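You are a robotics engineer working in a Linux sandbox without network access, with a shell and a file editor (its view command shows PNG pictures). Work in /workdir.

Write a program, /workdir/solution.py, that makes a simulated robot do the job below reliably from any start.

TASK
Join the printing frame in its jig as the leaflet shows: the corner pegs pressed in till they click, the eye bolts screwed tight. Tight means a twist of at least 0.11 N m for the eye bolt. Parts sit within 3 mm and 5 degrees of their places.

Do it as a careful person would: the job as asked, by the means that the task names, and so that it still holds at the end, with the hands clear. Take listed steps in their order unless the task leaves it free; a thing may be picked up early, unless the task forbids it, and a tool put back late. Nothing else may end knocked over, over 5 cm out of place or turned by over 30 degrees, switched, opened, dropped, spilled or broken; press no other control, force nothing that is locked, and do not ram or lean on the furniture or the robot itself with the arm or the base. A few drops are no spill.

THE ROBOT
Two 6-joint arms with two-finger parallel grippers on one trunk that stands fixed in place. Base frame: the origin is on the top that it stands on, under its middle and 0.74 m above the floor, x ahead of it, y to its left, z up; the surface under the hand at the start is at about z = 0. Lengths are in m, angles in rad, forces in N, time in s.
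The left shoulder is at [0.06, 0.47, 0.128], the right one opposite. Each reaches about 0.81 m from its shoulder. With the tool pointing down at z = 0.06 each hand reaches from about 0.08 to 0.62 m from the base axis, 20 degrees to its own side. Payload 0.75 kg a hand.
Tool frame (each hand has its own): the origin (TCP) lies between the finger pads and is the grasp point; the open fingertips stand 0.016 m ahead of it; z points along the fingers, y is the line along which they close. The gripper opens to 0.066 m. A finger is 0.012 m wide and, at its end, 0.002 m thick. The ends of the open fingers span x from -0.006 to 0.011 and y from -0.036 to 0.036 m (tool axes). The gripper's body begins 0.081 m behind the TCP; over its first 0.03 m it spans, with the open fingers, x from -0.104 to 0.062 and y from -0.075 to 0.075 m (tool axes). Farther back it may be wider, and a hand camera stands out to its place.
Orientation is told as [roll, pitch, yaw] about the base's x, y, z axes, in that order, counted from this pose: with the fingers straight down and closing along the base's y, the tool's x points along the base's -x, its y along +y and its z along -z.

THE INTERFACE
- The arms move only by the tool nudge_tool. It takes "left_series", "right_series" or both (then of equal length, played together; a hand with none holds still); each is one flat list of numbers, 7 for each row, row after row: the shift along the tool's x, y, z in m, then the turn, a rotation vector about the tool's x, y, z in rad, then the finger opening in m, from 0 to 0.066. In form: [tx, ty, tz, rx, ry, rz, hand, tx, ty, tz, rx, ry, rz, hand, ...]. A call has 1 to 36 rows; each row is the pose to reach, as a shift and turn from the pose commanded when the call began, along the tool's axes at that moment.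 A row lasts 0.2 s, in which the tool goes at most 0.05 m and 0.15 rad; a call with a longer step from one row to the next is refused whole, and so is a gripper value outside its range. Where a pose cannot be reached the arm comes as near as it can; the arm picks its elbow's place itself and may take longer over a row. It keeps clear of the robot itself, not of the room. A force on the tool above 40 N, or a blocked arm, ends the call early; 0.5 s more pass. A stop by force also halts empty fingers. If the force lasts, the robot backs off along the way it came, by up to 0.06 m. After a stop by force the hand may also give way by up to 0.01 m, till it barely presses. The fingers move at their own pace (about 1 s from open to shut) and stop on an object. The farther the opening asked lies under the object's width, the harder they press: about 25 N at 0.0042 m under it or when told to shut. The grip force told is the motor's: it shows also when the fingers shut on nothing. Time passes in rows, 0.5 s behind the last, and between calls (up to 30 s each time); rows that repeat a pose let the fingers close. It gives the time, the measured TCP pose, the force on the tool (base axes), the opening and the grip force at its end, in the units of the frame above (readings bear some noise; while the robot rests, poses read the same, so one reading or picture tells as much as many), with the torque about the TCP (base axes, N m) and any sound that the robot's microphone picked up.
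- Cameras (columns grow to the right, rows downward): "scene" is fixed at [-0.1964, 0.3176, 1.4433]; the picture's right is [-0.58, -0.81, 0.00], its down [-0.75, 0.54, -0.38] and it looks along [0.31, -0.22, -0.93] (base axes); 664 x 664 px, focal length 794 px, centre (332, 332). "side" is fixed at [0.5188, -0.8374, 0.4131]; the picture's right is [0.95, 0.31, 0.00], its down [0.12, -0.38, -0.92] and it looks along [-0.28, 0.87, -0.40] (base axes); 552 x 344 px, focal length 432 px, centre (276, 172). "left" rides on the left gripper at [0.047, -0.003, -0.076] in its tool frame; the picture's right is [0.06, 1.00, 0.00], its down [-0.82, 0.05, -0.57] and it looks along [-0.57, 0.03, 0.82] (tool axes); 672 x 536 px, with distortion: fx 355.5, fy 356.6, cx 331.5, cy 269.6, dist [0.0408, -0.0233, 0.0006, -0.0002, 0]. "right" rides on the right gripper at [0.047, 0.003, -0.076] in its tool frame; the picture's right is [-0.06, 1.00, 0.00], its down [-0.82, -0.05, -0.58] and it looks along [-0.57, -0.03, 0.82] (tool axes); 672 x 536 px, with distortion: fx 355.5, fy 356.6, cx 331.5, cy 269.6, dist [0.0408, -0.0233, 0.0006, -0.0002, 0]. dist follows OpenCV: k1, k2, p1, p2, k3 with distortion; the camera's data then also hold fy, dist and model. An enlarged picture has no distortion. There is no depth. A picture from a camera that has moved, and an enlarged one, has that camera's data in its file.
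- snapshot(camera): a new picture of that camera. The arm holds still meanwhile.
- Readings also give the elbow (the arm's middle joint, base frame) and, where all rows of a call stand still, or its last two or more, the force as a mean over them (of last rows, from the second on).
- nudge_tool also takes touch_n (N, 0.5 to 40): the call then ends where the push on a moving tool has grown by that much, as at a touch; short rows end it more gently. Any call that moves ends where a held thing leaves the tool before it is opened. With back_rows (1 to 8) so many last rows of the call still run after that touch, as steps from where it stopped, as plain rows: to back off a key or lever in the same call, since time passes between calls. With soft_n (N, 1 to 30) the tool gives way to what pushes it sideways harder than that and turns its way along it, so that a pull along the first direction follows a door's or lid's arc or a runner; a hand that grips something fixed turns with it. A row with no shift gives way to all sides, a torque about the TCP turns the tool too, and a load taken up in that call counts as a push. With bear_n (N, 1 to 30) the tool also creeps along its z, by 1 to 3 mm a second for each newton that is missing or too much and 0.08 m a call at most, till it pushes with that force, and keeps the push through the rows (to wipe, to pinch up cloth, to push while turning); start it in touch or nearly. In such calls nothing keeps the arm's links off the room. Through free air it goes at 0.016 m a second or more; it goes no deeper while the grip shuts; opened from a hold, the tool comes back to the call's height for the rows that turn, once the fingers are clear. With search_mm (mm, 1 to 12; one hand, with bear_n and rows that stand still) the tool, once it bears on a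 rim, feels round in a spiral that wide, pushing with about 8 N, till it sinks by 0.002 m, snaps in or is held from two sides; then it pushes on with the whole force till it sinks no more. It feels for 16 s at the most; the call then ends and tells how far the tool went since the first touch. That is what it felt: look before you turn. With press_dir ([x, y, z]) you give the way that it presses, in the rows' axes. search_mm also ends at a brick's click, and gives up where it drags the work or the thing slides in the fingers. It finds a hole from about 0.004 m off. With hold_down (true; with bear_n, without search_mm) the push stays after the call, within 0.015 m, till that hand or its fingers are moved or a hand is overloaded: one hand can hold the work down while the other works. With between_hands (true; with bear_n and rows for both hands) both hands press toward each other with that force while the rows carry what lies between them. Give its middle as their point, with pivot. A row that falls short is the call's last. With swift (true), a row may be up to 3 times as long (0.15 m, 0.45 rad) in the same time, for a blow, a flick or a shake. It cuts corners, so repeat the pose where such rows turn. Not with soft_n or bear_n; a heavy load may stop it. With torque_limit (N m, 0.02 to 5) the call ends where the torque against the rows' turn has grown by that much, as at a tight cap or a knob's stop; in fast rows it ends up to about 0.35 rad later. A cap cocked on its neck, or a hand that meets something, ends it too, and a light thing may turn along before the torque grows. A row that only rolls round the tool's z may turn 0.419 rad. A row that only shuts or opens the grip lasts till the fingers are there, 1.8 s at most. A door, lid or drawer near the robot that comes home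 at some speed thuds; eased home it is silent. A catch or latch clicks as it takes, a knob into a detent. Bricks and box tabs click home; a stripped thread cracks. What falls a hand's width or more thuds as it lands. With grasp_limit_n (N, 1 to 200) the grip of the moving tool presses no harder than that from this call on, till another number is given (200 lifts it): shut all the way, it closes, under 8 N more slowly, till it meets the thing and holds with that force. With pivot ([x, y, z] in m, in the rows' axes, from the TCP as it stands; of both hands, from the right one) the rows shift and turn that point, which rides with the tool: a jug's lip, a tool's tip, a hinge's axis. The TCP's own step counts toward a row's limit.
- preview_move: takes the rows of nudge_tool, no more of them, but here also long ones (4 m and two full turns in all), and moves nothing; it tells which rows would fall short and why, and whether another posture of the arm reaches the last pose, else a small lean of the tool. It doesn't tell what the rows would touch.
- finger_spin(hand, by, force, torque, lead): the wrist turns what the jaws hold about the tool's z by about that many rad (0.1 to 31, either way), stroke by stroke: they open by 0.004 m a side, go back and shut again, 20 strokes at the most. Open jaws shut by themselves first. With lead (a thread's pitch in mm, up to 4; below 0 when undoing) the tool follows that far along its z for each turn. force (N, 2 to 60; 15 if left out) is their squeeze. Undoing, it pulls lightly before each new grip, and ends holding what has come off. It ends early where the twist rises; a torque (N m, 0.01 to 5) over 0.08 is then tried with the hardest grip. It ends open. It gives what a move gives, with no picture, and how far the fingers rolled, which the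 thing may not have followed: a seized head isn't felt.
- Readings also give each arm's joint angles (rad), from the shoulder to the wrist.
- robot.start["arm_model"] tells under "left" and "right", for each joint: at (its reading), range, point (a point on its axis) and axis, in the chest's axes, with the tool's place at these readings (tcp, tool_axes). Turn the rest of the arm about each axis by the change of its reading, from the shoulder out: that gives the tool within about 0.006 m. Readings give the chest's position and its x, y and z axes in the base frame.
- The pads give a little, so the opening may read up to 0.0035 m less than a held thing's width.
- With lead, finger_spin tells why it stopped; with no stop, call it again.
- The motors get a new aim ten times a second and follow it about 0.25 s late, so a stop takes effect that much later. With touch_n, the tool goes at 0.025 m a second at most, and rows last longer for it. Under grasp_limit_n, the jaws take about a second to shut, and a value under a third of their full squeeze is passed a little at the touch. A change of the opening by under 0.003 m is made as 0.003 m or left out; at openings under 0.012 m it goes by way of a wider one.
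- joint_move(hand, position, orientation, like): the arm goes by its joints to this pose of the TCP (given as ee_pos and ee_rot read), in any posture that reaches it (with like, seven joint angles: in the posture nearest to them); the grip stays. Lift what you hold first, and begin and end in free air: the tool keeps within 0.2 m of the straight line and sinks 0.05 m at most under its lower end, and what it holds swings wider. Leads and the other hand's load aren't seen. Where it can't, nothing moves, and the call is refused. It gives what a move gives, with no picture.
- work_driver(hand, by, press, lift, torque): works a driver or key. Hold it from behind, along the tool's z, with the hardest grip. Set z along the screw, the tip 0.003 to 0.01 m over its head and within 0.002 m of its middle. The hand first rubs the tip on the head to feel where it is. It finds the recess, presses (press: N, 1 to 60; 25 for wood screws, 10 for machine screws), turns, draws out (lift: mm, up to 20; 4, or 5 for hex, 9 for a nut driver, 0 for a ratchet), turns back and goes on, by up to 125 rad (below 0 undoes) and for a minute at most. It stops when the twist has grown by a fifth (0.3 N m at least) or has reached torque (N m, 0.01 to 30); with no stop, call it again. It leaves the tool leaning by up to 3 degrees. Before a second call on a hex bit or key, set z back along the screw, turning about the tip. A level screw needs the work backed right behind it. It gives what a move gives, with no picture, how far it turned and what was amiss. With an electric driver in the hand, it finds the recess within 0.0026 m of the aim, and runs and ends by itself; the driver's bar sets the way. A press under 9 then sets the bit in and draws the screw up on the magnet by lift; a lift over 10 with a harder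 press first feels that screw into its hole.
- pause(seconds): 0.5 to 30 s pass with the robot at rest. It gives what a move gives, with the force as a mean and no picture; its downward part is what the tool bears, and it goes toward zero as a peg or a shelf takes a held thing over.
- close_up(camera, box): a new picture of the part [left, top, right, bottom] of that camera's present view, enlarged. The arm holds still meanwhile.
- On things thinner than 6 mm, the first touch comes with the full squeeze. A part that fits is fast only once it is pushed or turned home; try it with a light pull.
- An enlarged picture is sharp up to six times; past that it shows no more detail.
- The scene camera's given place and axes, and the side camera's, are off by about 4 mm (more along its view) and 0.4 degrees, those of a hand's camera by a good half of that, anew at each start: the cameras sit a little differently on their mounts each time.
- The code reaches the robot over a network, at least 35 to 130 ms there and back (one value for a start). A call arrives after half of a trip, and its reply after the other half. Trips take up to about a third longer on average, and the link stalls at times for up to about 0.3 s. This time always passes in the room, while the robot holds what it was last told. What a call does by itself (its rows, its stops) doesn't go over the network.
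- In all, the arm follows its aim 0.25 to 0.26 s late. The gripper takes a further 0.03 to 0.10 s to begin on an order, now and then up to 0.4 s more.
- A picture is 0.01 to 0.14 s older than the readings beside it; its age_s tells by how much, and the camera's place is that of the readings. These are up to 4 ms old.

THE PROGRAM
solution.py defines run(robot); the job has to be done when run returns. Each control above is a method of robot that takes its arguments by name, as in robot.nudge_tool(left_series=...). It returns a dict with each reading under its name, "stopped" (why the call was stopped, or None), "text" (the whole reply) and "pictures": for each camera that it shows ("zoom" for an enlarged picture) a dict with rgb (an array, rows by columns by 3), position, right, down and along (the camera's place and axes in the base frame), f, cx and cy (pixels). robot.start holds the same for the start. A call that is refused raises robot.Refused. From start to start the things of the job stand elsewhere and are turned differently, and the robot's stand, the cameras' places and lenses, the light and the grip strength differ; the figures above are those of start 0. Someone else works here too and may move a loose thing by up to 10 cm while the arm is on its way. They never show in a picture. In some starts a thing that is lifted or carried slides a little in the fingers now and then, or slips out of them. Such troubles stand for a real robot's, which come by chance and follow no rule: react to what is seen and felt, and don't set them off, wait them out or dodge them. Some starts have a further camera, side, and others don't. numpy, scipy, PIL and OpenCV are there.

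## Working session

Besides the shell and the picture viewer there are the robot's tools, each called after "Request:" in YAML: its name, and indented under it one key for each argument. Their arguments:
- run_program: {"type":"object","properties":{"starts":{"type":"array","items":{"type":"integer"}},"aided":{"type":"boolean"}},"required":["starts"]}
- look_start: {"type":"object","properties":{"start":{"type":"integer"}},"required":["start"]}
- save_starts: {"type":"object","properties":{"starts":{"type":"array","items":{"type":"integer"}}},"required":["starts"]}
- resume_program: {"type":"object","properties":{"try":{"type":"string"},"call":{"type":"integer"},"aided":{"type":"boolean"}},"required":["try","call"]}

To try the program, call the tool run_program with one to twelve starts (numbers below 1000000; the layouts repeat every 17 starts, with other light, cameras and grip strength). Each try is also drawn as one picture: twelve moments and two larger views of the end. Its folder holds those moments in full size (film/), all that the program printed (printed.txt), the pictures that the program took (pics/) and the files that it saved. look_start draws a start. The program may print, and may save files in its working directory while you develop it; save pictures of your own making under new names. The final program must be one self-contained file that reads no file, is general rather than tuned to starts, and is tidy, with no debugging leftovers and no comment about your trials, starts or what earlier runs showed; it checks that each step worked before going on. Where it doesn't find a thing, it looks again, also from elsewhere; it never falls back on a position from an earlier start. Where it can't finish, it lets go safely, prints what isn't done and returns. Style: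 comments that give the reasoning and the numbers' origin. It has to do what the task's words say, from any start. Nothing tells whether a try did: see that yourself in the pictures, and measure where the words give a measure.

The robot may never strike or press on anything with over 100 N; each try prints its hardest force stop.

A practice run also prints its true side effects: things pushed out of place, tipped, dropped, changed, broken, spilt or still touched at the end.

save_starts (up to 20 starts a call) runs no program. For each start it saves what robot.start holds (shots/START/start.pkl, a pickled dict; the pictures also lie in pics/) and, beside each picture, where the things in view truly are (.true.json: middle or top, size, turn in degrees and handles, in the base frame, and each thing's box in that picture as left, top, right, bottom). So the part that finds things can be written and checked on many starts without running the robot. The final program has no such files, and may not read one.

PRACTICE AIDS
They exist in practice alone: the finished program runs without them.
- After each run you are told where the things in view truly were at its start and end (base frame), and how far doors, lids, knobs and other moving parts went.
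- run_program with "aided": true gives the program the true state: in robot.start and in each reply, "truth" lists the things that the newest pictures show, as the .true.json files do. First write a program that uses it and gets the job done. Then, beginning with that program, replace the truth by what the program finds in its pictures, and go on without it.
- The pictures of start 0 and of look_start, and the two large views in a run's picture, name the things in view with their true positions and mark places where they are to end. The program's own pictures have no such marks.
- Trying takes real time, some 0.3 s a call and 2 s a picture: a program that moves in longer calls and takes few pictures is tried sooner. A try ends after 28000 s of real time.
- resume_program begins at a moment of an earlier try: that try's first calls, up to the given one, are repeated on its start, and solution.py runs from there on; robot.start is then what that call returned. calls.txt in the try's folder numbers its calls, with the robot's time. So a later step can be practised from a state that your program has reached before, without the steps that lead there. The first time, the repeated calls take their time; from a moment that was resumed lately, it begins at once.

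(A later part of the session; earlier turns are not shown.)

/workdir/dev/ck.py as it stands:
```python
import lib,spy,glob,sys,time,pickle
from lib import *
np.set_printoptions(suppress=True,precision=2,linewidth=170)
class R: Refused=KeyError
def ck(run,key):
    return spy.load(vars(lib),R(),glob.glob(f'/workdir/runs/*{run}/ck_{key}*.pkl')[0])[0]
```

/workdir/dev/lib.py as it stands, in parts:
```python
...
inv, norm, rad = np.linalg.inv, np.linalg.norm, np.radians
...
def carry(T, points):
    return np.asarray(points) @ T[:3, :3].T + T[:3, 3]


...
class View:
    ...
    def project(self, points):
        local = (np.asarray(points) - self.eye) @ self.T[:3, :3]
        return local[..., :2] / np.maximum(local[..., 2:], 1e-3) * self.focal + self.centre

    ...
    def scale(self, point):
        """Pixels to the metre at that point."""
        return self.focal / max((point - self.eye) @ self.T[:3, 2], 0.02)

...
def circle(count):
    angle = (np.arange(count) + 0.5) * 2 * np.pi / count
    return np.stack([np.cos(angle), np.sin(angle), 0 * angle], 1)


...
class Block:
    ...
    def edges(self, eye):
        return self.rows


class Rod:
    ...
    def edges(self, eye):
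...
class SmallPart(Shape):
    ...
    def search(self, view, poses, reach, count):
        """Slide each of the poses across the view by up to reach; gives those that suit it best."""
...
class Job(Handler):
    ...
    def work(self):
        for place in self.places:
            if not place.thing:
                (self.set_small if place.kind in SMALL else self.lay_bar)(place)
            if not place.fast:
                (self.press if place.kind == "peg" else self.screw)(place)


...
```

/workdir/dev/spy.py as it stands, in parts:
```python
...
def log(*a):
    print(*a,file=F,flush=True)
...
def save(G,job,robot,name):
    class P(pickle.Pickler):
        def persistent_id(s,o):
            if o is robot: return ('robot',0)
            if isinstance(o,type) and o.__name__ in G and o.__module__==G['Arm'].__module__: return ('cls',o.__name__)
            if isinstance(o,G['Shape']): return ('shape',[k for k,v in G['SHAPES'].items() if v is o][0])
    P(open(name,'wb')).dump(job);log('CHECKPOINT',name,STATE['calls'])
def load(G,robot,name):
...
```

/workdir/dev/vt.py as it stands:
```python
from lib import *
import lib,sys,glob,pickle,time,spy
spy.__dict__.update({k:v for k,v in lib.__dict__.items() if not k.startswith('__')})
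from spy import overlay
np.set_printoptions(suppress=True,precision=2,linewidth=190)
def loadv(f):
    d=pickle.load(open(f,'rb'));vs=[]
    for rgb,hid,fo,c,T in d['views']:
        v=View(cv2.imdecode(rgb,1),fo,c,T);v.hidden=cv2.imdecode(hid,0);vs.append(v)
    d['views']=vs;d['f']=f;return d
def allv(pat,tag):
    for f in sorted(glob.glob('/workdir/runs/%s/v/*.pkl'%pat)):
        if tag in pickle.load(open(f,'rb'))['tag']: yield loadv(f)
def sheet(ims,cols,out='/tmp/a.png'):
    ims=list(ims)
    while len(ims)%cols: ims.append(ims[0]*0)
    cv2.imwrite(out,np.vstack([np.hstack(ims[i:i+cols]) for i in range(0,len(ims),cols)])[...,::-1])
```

```bash
cd /workdir/dev; cat > sb <<'EOF'
#!/bin/bash
# sb RUN N [before] [after]: context of the N-th setback
f=$(ls /workdir/runs/*$1/log.txt); n=$(grep -n SETBACK $f | sed -n "$2p" | cut -d: -f1)
sed -n "$((n-${3:-12})),$((n+${4:-0}))p" $f | grep -v -e innov -e CHECKP -e ' thing ' | sed 's/  */ /g; s/\[ /[/g; s/ \]/]/g; s/ < work.*//' | cut -c1-${5:-150}
EOF
chmod +x sb; ./sb 033_start10 1 8 22; echo; ./sb 033_start0 1 8 2; echo; ./sb 033_start13 3 10 2
```

```text
 #405 push17 r z54.0 [-0.5 -0.5 -5.6 -3.9 7.4 -2.3] F [4.5 4.5 18.] M2 w0.0 *
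 #406 step r z56.4 [0.3 -0.6 -0.7 -7.3 1.4 5.2] F [1.2 -0.2 -2.] M1 w0.0 *
 #407 step r z93.0 [0.2 0.6 0.5 -0.2 0.9 -5.8] F [-0.2 0.4 -1.5] M1 w0.0 
 #407 SET_SMALL near right peg
 #407 TAKE peg [594.4 -587.2 8.] cpu 100
 #407 travel right [601.8 -579.2 49.4] tilt 0.00
 #409 step r z49.4 [10. 4.5 34.9 -13.4 -70.1 5.2] F [-1.7 2.6 32.5] M-8 w30.9 
#411 SETBACK a peg isn't where it was @ take < fetch < set_small
 examine peg [0. 0. 0. 0. 0. 0.] merit 0.12 1.00 n 7 v 32
 #412 PUT_ASIDE 
 #413 grip 36.9 -> 36.1 0.1 moved [-0.4 0. 0.1 0.2 -4.4 5.1]
 #413 PUT_ASIDE 
 #414 grip 6.0 -> 5.8 0.0 moved [-0. 0.2 -1. -4.1 2.1 1.]
 #414 RECOUNT 
#416 SETBACK the right arm refuses a move: row 1 steps farther than a row can; nothing moved @ call < send < follow < fold < survey < recount < recove
 #417 PUT_ASIDE 
 #418 grip 42.1 -> 41.7 0.1 moved [0.1 -0.5 -0.2 -1.3 -0.3 3.]
 #418 PUT_ASIDE 
 #419 grip 11.8 -> 12.0 0.2 moved [-0.3 -0.1 0.1 0.8 -1.8 0.]
 #419 RECOUNT 
#421 SETBACK the right arm refuses a move: row 1 steps farther than a row can; nothing moved @ call < send < follow < fold < survey < recount < recove
 #422 PUT_ASIDE 
 #423 grip 47.7 -> 46.9 0.0 moved [0.1 -0.1 -0.2 0.6 2. 2.2]
 #423 PUT_ASIDE 
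 #424 grip 18.0 -> 17.9 0.1 moved [-0.9 -0.5 0.2 -0.8 1.8 -0.]
 #424 RECOUNT 
#426 SETBACK the right arm refuses a move: row 1 steps farther than a row can; nothing moved @ call < send < follow < fold < survey < recount < recove

 #87 step l z22.4 [0. 0.3 -0.1 4.7 -0.6 -2.7] F [0.5 0.1 1.1] M0 w44.4 *
 #88 step l z17.2 [-0.2 0.1 -0. -2.3 -1.2 2.3] F [-0.2 -0.4 0.6] M-1 w44.4 *
 #89 step l z12.0 [0.1 -0.4 1.5 -0.3 -0.9 0.2] F [-2.1 1.9 9.8] M-8 w44.0 *
 lower left 1.5
 #90 step l z9.0 [0.3 -1. 4.4 -4.1 -3.5 -6.8] F [-5.5 5.7 23.1] M-11 w42.9 
 #91 step l z9.0 [0.3 -1. 4.3 -7. -3.8 -6.8] F [-6.6 7.1 27.7] M-12 w42.7 
 #92 step l z9.0 [0.5 -1.3 4. -6.8 -5.8 -8.8] F [-7.3 9.9 34.5] M-6 w42.3 
 TEXT#93 stops so far: 1, the hardest at 40 N stopped (left hand): the force on the tool passed its limit at 40 N (the readings are from after the sto
#93 SETBACK the left arm was stopped: stopped (left hand): the force on the tool passed its limit at 40 N (the readings are from after the stop); the 
 #94 PUT_ASIDE 

 #424 step r z22.2 [0.1 -0.5 -0.8 -0.6 0.8 -3.9] F [0.2 -1.5 0.8] M1 w31.8 
 #425 step r z16.4 [-0.7 0.7 -1.7 1.7 0.1 -2.7] F [0.7 0.6 1.8] M-7 w31.8 *
 #426 step r z11.3 [1.3 -1.3 -1.2 -1.7 2.2 -11.5] F [0.3 -0.8 0.6] M-5 w31.8 *
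 #427 step r z6.2 [0.2 -0.1 -0.6 -3.1 2.6 -7.1] F [-0.9 -1.8 5.5] M-10 w32.1 *
 lower left -0.6
 #428 step r z3.2 [0.1 0.4 2.3 -0.3 -3.8 -0.7] F [-6.6 -5.9 18.] M-23 w32.9 
 #429 step r z3.2 [0.1 0.4 2.3 -0.2 -4.8 3.3] F [-10.1 -6.2 24.5] M-31 w33.2 
 #430 step r z3.2 [0.1 0.3 2.3 -0.1 -4.8 1.3] F [-14.4 -10.5 29.7] M-31 w33.2 
 #431 step r z3.2 [0.1 0.7 2.3 3.5 -6.2 1.8] F [-17.8 -12.7 32.7] M-45 w33.9 
 TEXT#432 stops so far: 3, the hardest at 53 N stopped (right hand): the force on the tool passed its limit at 42 N (the readings are from after the s
#432 SETBACK the right arm was stopped: stopped (right hand): the force on the tool passed its limit at 42 N (the readings are from after the stop); t
 #433 PUT_ASIDE 
```

```bash
cd /workdir/dev; cat > pv.py <<'EOF'
"""pv.py RUN:plan:x,y[:half] ... crops of saved plans with the things of the next checkpoint"""
from ck import *
from vt import loadv
import re,cv2
def crop(spec,size=330):
    run,k,xy,*h=spec.split(':');k=int(k);d=glob.glob(f'/workdir/runs/*{run}')[0];half=float(h[0]) if h else .06
    v=loadv(f'{d}/plan{k}.pkl')['views'][0];n=1;key=None
    for l in open(d+'/log.txt'):
        n+='RECOUNT' in l
        if 'CHECKPOINT' in l and n>=k: key=re.search(r'ck_(.*)\.pkl',l)[1];break
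    m=np.r_[eval(xy),.01];c=v.project(m);s=size/2/(half*v.scale(m))
    im=cv2.warpAffine(v.rgb,np.array([[s,0,size/2-s*c[0]],[0,s,size/2-s*c[1]]]),(size,size),flags=cv2.INTER_CUBIC);im=(255*(im/255.)**.75).astype('u1')
    if key:
        room=ck(run,key).room
        for t in room.things+[room.jig]+room.fixed[4:]:
            e=t.shape.edges(carry(inv(t.T),v.eye))[::2]
            for u in np.clip((v.project(carry(t.T,e[:,:3]))-c)*s+size/2,-99,999): cv2.circle(im,(int(u[0]*16),int(u[1]*16)),12,{'peg':(255,0,0),'bolt':(0,255,255)}.get(t.kind,(255,255,0)),-1,cv2.LINE_AA,4)
    return cv2.putText(im,spec[4:],(3,14),0,.45,(255,255,255))
ims=[crop(s) for s in sys.argv[1:]];c=min(4,len(ims))
while len(ims)%c: ims.append(ims[0]*0)
cv2.imwrite('/tmp/a.png',np.vstack([np.hstack(ims[i:i+c]) for i in range(0,len(ims),c)])[...,::-1])
EOF
./py pv.py 033_start0:2:.27,.34 033_start1:1:.21,-.135 033_start1:7:.21,-.135 033_start2:1:.317,.097 033_start3:1:.279,.158 033_start3:10:.455,.02 033_start4:2:.428,.061 033_start10:1:.292,-.191 033_start10:1:.6,-.6:.12 033_start13:2:.25,-.25 033_start11:12:.45,.05 033_start0:12:.443,.161; for s in 0 1 2 3 4 10 13; do echo $s: $(grep -e TAKE -e SETBACK ../runs/033_start$s/log.txt | grep -B1 SETBACK | grep TAKE | sed 's/ cpu.*//; s/.*TAKE//' | uniq | tr -s ' '); done
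```

```text
0: pale bar [211. 269. 12.] pale bar [211.2 269. 12. ] pale bar [211.1 269. 12. ] pale bar [211.2 269. 12. ] pale bar [211.2 269.1 12. ] bolt [256.9 336.8 8.4] bolt [428.6 156.1 7.9] bolt [427.5 157.2 7.5] bolt [430. 157.4 7.7] bolt [428.4 156.4 7.7]
1: peg [ 205.7 -110.3 14.3] pale bar [218.9 206.1 12. ] short bar [ 271.5 -274.3 12. ] short bar [ 302.1 -213.6 12. ] peg [ 11.3 -717.7 11.7]
2: peg [322.4 95.3 15.6]
3: short bar [ 100. -284.2 12. ] short bar [ 182.7 -178.8 12. ] bolt [ 357.2 -187.2 6.1] bolt [ 411. -184.3 8.1] bolt [330.1 190. 6.2] bolt [392.3 177.8 7.4] bolt [408.1 176.9 8.2] bolt [413. 175.9 7.8] bolt [ -21.9 -699.4 14.6] bolt [ -22.1 -699.6 14.3]
4: bolt [432.9 60.5 8. ] bolt [355.1 45.3 6.2]
10: peg [ 594.4 -587.2 8. ]
13: peg [ 224.3 -239.4 7.8] peg [ 224.3 -239.6 6.2] peg [ 224.5 -238.6 6.2] peg [ 152.4 -322.8 7.8]Traceback (most recent call last):
  File "/workdir/dev/pv.py", line 19, in <module>
    ims=[crop(s) for s in sys.argv[1:]];c=min(4,len(ims))
         ~~~~^^^
  File "/workdir/dev/pv.py", line 7, in crop
    v=loadv(f'{d}/plan{k}.pkl')['views'][0];n=1;key=None
      ~~~~~^^^^^^^^^^^^^^^^^^^^
  File "/workdir/dev/vt.py", line 7, in loadv
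    d=pickle.load(open(f,'rb'));vs=[]
                  ~~~~^^^^^^^^
FileNotFoundError: [Errno 2] No such file or directory: '/workdir/runs/033_start11/plan12.pkl'
```

View /tmp/a.png

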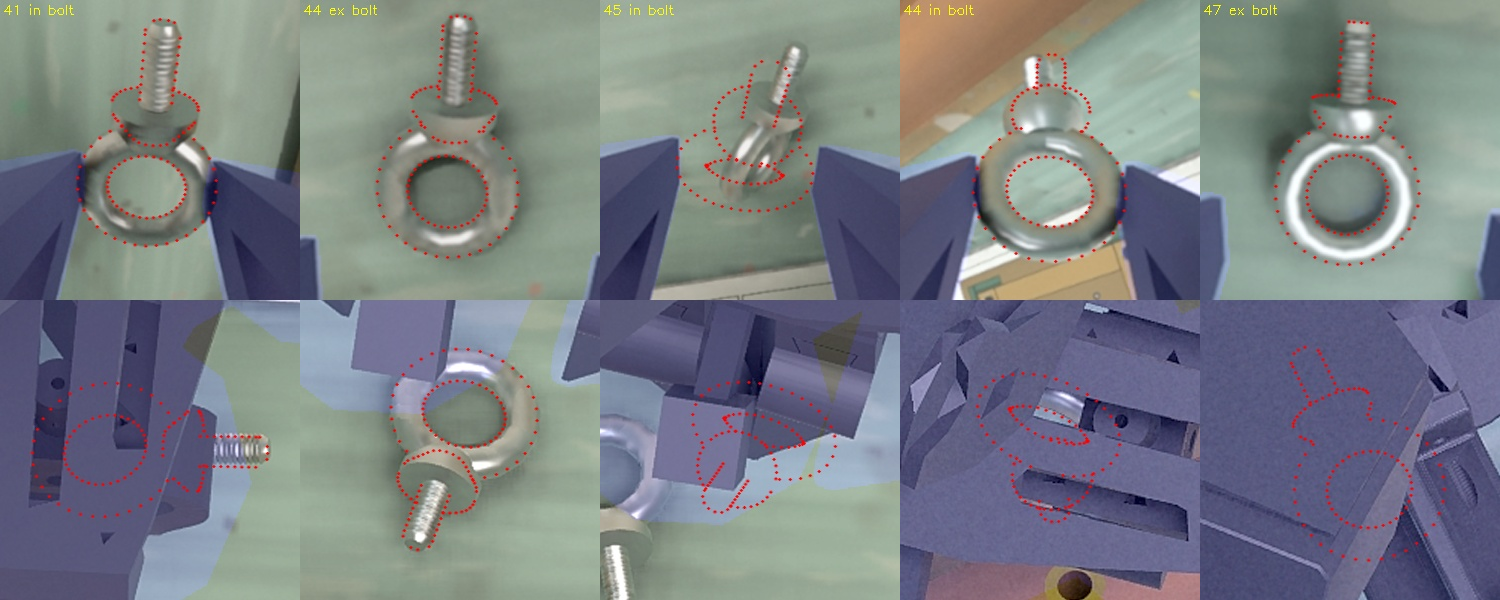

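```bash
cd /workdir; ls; ls dev dev/parts; wc -l dev/parts/*; ls runs | tail -20
```

```text
data
dev
pics
runs
shots
solution.py
start0
dev:
__pycache__
build.py
ck.py
e2.py
e_tmp.py
ed.py
kin0.py
lg
lib.py
ll
mont.py
parts
pc.py
pv.py
py
sb
spy.py
surv0.py
t_b2.py
t_bolt.py
t_cache.py
t_close.py
t_dims.py
t_find.py
t_fing.py
t_fing2.py
t_glint.py
t_joint.py
t_joint2.py
t_joint3.py
t_joint4.py
t_level.py
t_loc.py
t_map.py
t_mod.py
t_plan.py
t_small.py
t_stiff.py
t_tmp.py
t_v.py
tools.py
vs.py
vt.py
x_bars.py
x_dith.py
x_id.py
x_job.py

dev/parts:
a_head.py
b_geom.py
c_vision.py
d_shapes.py
e_find.py
f_locate.py
g_room.py
h_arm.py
i_look.py
j_plan.py
k_handle.py
l_job.py
    12 dev/parts/a_head.py
   123 dev/parts/b_geom.py
   167 dev/parts/c_vision.py
   457 dev/parts/d_shapes.py
   184 dev/parts/e_find.py
    88 dev/parts/f_locate.py
    96 dev/parts/g_room.py
   301 dev/parts/h_arm.py
    80 dev/parts/i_look.py
   150 dev/parts/j_plan.py
   198 dev/parts/k_handle.py
   287 dev/parts/l_job.py
  2143 total
024_start9
025_start9
026_start9
027_start9
028_start9
029_start9
030_start9
031_start9
032_start16
032_start7
032_start8
032_start9
033_start0
033_start1
033_start10
033_start11
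033_start13
033_start2
033_start3
033_start4
```

```bash
cd /workdir/dev; cat parts/a_head.py parts/b_geom.py parts/c_vision.py
```

```text
"""Join the printing frame in its jig."""
import collections
import copy
import functools
import itertools

import cv2
import numpy as np
from scipy import ndimage
from scipy.optimize import least_squares
from scipy.spatial.transform import Rotation


# ---------------------------------------------------------------- poses and kinematics

X, Y, Z = np.eye(3)
DOWN = np.diag([-1.0, 1.0, -1.0])  # the tool's axes at roll = pitch = yaw = 0
inv, norm, rad = np.linalg.inv, np.linalg.norm, np.radians


def unit(v):
    return v / np.maximum(norm(v, axis=-1, keepdims=True), 1e-12)


def wrap(angle, period=2 * np.pi):
    return (angle + period / 2) % period - period / 2


def turn(vector):
    return cv2.Rodrigues(np.asarray(vector, float))[0]


def rotvec(R):
    return Rotation.from_matrix(R[:3, :3]).as_rotvec()


def pose(R=np.eye(3), p=(0, 0, 0)):
    T = np.eye(4)
    T[:3, :3], T[:3, 3] = R, p
    return T


def shift(p):
    return pose(p=p)


def flat(x, y, z, yaw):
    return pose(turn(Z * yaw), (x, y, z))


def heading(v):
    return np.arctan2(v[1], v[0])


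def between(a, b):
    return np.arctan2(norm(np.cross(a, b)), np.dot(a, b))


def swing(a, b):
    """The shortest turn that takes direction a to direction b."""
    return turn(unit(np.cross(a, b)) * between(a, b))


def carry(T, points):
    return np.asarray(points) @ T[:3, :3].T + T[:3, 3]


def nudged(T, step):
    """T shifted by step[:3] and turned about its own origin by step[3:], in the outer axes."""
    return pose(turn(step[3:]) @ T[:3, :3], T[:3, 3] + step[:3])


def gap(A, B):
    """The step for which nudged(A, step) is B."""
    return np.r_[B[:3, 3] - A[:3, 3], rotvec(B[:3, :3] @ A[:3, :3].T)]


class Chain:
    """One arm's kinematics: waist, shoulder, elbow, then a roll-pitch-roll wrist.

    Lengths and ranges come from robot.start["arm_model"]. Its third joint is a dummy, and the
    left arm counts its three rolling joints the other way round; here both arms count alike.
    """
    REAL = [0, 1, 3, 4, 5, 6]

    def __init__(self, model, chest):
        points = np.array(model["point"])[self.REAL] + chest
        mirror = np.sign(model["axis"][0][2])
        self.sign = np.array([mirror, 1, 1, mirror, 1, mirror])
        q = self.joints(model["at"])
        self.low, self.high = np.array(model["range"])[self.REAL].T
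        self.shoulder = points[1]
        self.upper = (turn(Z * q[0]) @ turn(Y * q[1])).T @ (points[2] - points[1]) * (1, 0, 1)
        self.fore = norm(points[4] - points[2])
        self.hand = norm(np.add(model["tcp"], chest) - points[4])

    def joints(self, reading):
        return np.array(reading)[self.REAL] * self.sign

    def frames(self, q):
        """The tool's pose, a point on each joint's axis, and the axes."""
        waist = turn(Z * q[0])
        elbow = self.shoulder + waist @ turn(Y * q[1]) @ self.upper
        fore = waist @ turn(Y * (q[1] + q[2] - np.pi / 2)) @ turn(X * q[3])
        wrist = elbow + fore[:, 0] * self.fore
        R = fore @ turn(Y * q[4]) @ turn(X * q[5]) @ turn(Y * np.pi / 2)
        points = np.array([self.shoulder, self.shoulder, elbow, wrist, wrist, wrist])
        axes = np.array([Z, waist[:, 1], waist[:, 1], fore[:, 0], fore[:, 1], R[:, 2]])
        return pose(R, wrist + R[:, 2] * self.hand), points, axes

    def tool(self, q):
        return self.frames(q)[0]

    def solve(self, T, near=None):
        """Joint angles for the tool pose T (elbow up), or None if it is too far away.

        With near, the wrist's angles are those next to it, even beyond a joint's range.
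        """
        wrist = T[:3, 3] - T[:3, 2] * self.hand - self.shoulder
        out, far, upper = np.hypot(*wrist[:2]), norm(wrist), norm(self.upper)
        cosine = (upper ** 2 + far ** 2 - self.fore ** 2) / (2 * upper * far)
        if abs(cosine) > 1:
            return None
        lean = np.arctan2(out, wrist[2]) - np.arccos(cosine)
        shoulder = lean - np.arctan2(self.upper[0], self.upper[2])
        pitch = np.arctan2(out - upper * np.sin(lean), wrist[2] - upper * np.cos(lean))
        fore = turn(Z * heading(wrist)) @ turn(Y * (pitch - np.pi / 2))
        M = fore.T @ T[:3, :3] @ turn(-Y * np.pi / 2)
        q = np.array([heading(wrist), shoulder, pitch - shoulder, np.arctan2(M[1, 0], -M[2, 0]),
                      np.arccos(np.clip(M[0, 0], -1, 1)), np.arctan2(M[0, 1], M[0, 2])])
        return q if near is None else near + wrap(q - near)

    def margin(self, q):
        return min((q - self.low).min(), (self.high - q).min())


# ---------------------------------------------------------------- pictures

def blur(image, sigma):
    return cv2.GaussianBlur(image, (0, 0), sigma)


def disc(radius):
    return cv2.getStructuringElement(cv2.MORPH_ELLIPSE, (2 * int(radius) + 1,) * 2)


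def grow(mask, radius):
    return cv2.dilate(mask.astype(np.uint8), disc(radius)) > 0


def shrink(mask, radius):
    return cv2.erode(mask.astype(np.uint8), disc(radius)) > 0


def ground_grid(low, high, cell, z=0.0):
    """Points of a level plane; as a picture, its columns follow x and its rows y."""
    x, y = np.meshgrid(np.arange(low[0], high[0], cell, dtype=np.float32),
                       np.arange(low[1], high[1], cell, dtype=np.float32))
    return np.stack([x, y, np.full_like(x, z)], -1)


class View:
    """A pinhole picture and the pose of its camera. hidden marks pixels that the robot covers."""

    def __init__(self, rgb, focal, centre, T):
        self.rgb, self.focal, self.centre, self.T = rgb, focal, np.asarray(centre, float), T
        self.hidden = np.zeros(rgb.shape[:2], np.uint8)

    @classmethod
    def of(cls, picture):
        # The given centre counts from the picture's corner, arrays from the first pixel's middle.
        f, centre = picture["f"], np.array([picture["cx"], picture["cy"]]) - 0.5
        axes = np.array([picture["right"], picture["down"], picture["along"]]).T
        T = pose(Rotation.from_matrix(axes).as_matrix(), picture["position"])
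        view = cls(np.ascontiguousarray(picture["rgb"]), f, centre, T)
        if picture.get("dist") is not None:
            K = np.array([[f, 0, centre[0]], [0, f, centre[1]], [0, 0, 1]])
            lens = K.copy()
            lens[1, 1] = picture.get("fy", f)
            maps = cv2.initUndistortRectifyMap(lens, np.array(picture["dist"], float), None, K,
                                               view.hidden.shape[::-1], cv2.CV_32FC1)
            view.rgb = cv2.remap(view.rgb, *maps, cv2.INTER_CUBIC, borderMode=cv2.BORDER_REPLICATE)
            view.hidden = cv2.remap(view.hidden, *maps, cv2.INTER_NEAREST, borderValue=1)
        return view

    @property
    def eye(self):
        return self.T[:3, 3]

    def project(self, points):
        local = (np.asarray(points) - self.eye) @ self.T[:3, :3]
        return local[..., :2] / np.maximum(local[..., 2:], 1e-3) * self.focal + self.centre

    def on_plane(self, pixels, z):
        xy = (np.asarray(pixels, float) - self.centre) / self.focal
        rays = xy @ self.T[:3, :2].T + self.T[:3, 2]
        return self.eye + rays * (z - self.eye[2]) / np.minimum(rays[..., 2:], -1e-3)

    def scale(self, point):
        """Pixels to the metre at that point."""
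        return self.focal / max((point - self.eye) @ self.T[:3, 2], 0.02)

    def sample(self, pixels):
        """Colours at a 2-D array of pixel positions, and which of them are really seen."""
        pixels = np.clip(pixels, -9, 9999).astype(np.float32)
        colours = cv2.remap(self.rgb, pixels, None, cv2.INTER_LINEAR,
                            borderMode=cv2.BORDER_REPLICATE)
        hidden = cv2.remap(self.hidden, pixels, None, cv2.INTER_NEAREST, borderValue=1)
        return colours.astype(np.float32), hidden == 0

    def without(self, bodies, margin=0):
        view = copy.copy(self)
        view.hidden = self.hidden.copy()
        view.hide(bodies, margin)
        return view

    def softened(self, sigma):
        """A copy that may be sampled sparsely without aliasing."""
        view = copy.copy(self)
        if sigma > 0.6:
            view.rgb = blur(self.rgb, sigma)
        return view

    def look_at(self, points):
        return self.sample(self.project(points))

    def hide(self, bodies, margin=0):
        """Mark what convex bodies (each given by its corners) cover."""
        for corners in bodies:
            depth = (corners - self.eye) @ self.T[:3, 2] - 0.01
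            front, back = depth > 0, depth <= 0
            if not front.any():
                continue
            # What lies behind the camera is cut off, 1 cm ahead of it.
            share = (depth[front, None] / (depth[front, None] - depth[back]))[..., None]
            cut = corners[front, None] * (1 - share) + corners[back] * share
            pixels = self.project(np.vstack([corners[front], cut.reshape(-1, 3)]))
            hull = cv2.convexHull(np.clip(pixels, -3e4, 3e4).round().astype(np.int32))
            cv2.fillConvexPoly(self.hidden, hull, 1)
            if margin:
                cv2.polylines(self.hidden, [hull], True, 1, 2 * margin)


def plan_view(eye, low, high, cell):
    """A blank view from the same eye, looking straight down, to paste several pictures into."""
    size = np.ceil(np.subtract(high, low) / cell).astype(int)
    centre = ((eye[0] - low[0]) / cell, (high[1] - eye[1]) / cell)
    view = View(np.zeros((size[1], size[0], 3), np.uint8), eye[2] / cell, centre,
                pose(np.diag([1.0, -1.0, -1.0]), eye))
    view.hidden[:] = 1
    return view


def paste(plan, view):
    """Both share one eye, so a homography maps one on the other whatever the depth."""
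    rows, columns = view.hidden.shape
    corners = np.float32([[0, 0], [columns, 0], [columns, rows], [0, rows]])
    H = cv2.getPerspectiveTransform(corners, np.float32(plan.project(view.on_plane(corners, 0))))
    size = plan.hidden.shape[::-1]
    seen = shrink(cv2.warpPerspective(1 - view.hidden, H, size, flags=cv2.INTER_NEAREST), 2)
    plan.rgb[seen] = cv2.warpPerspective(view.rgb, H, size, flags=cv2.INTER_CUBIC)[seen]
    plan.hidden[seen] = 0


def grain(colours, usable):
    """The fine pattern of a surface, free of exposure, colour cast and soft shadows.

    Band-passed logarithms of brightness and of two colour ratios; tanh keeps a few hard edges
    from outvoting the faint streaks and paint spots.
    """
    r, g, b = np.moveaxis(np.log(colours + 8), -1, 0)
    weight = usable.astype(np.float32)
    channels = np.stack([(r + g + b) / 3, 1.5 * (r - g), (r + g) / 2 - b], -1) * weight[..., None]
    fine, wide = (blur(channels, s) / (blur(weight, s)[..., None] + 1e-3) for s in (1.0, 5.0))
    return np.tanh((fine - wide) / 0.06) * weight[..., None]


def match_patches(first, second, usable, reach, half=18, stride=18):
    """Where patches of first lie in second: (row, column, shift, sharpness of the peak)."""
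    found = []
    share = cv2.blur(usable.astype(np.float32), (2 * half + 1,) * 2)
    edge = half + reach
    for i in range(edge, len(first) - edge, stride):
        for j in range(edge, first.shape[1] - edge, stride):
            if share[i, j] < 0.65 or not usable[i, j]:
                continue
            score = cv2.matchTemplate(second[i - edge:i + edge + 1, j - edge:j + edge + 1],
                                      first[i - half:i + half + 1, j - half:j + half + 1],
                                      cv2.TM_CCORR_NORMED)
            _, best, _, (u, v) = cv2.minMaxLoc(score)
            if best < 0.4 or min(u, v) == 0 or max(u, v) == 2 * reach:
                continue
            s = score[v - 1:v + 2, u - 1:u + 2].astype(float)
            cross = (s[0, 2] + s[2, 0] - s[0, 0] - s[2, 2]) / 4
            bend = np.array([[2 * best - s[1, 0] - s[1, 2], cross],
                             [cross, 2 * best - s[0, 1] - s[2, 1]]])
            if np.linalg.det(bend) > 1e-6:
                slope = np.array([s[1, 2] - s[1, 0], s[2, 1] - s[0, 1]]) / 2
                offset = np.array([u, v]) - reach + np.clip(np.linalg.solve(bend, slope), -1, 1)
                found.append((i, j, offset, np.linalg.cholesky(bend / (1.1 - best)).T))
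    return found
```

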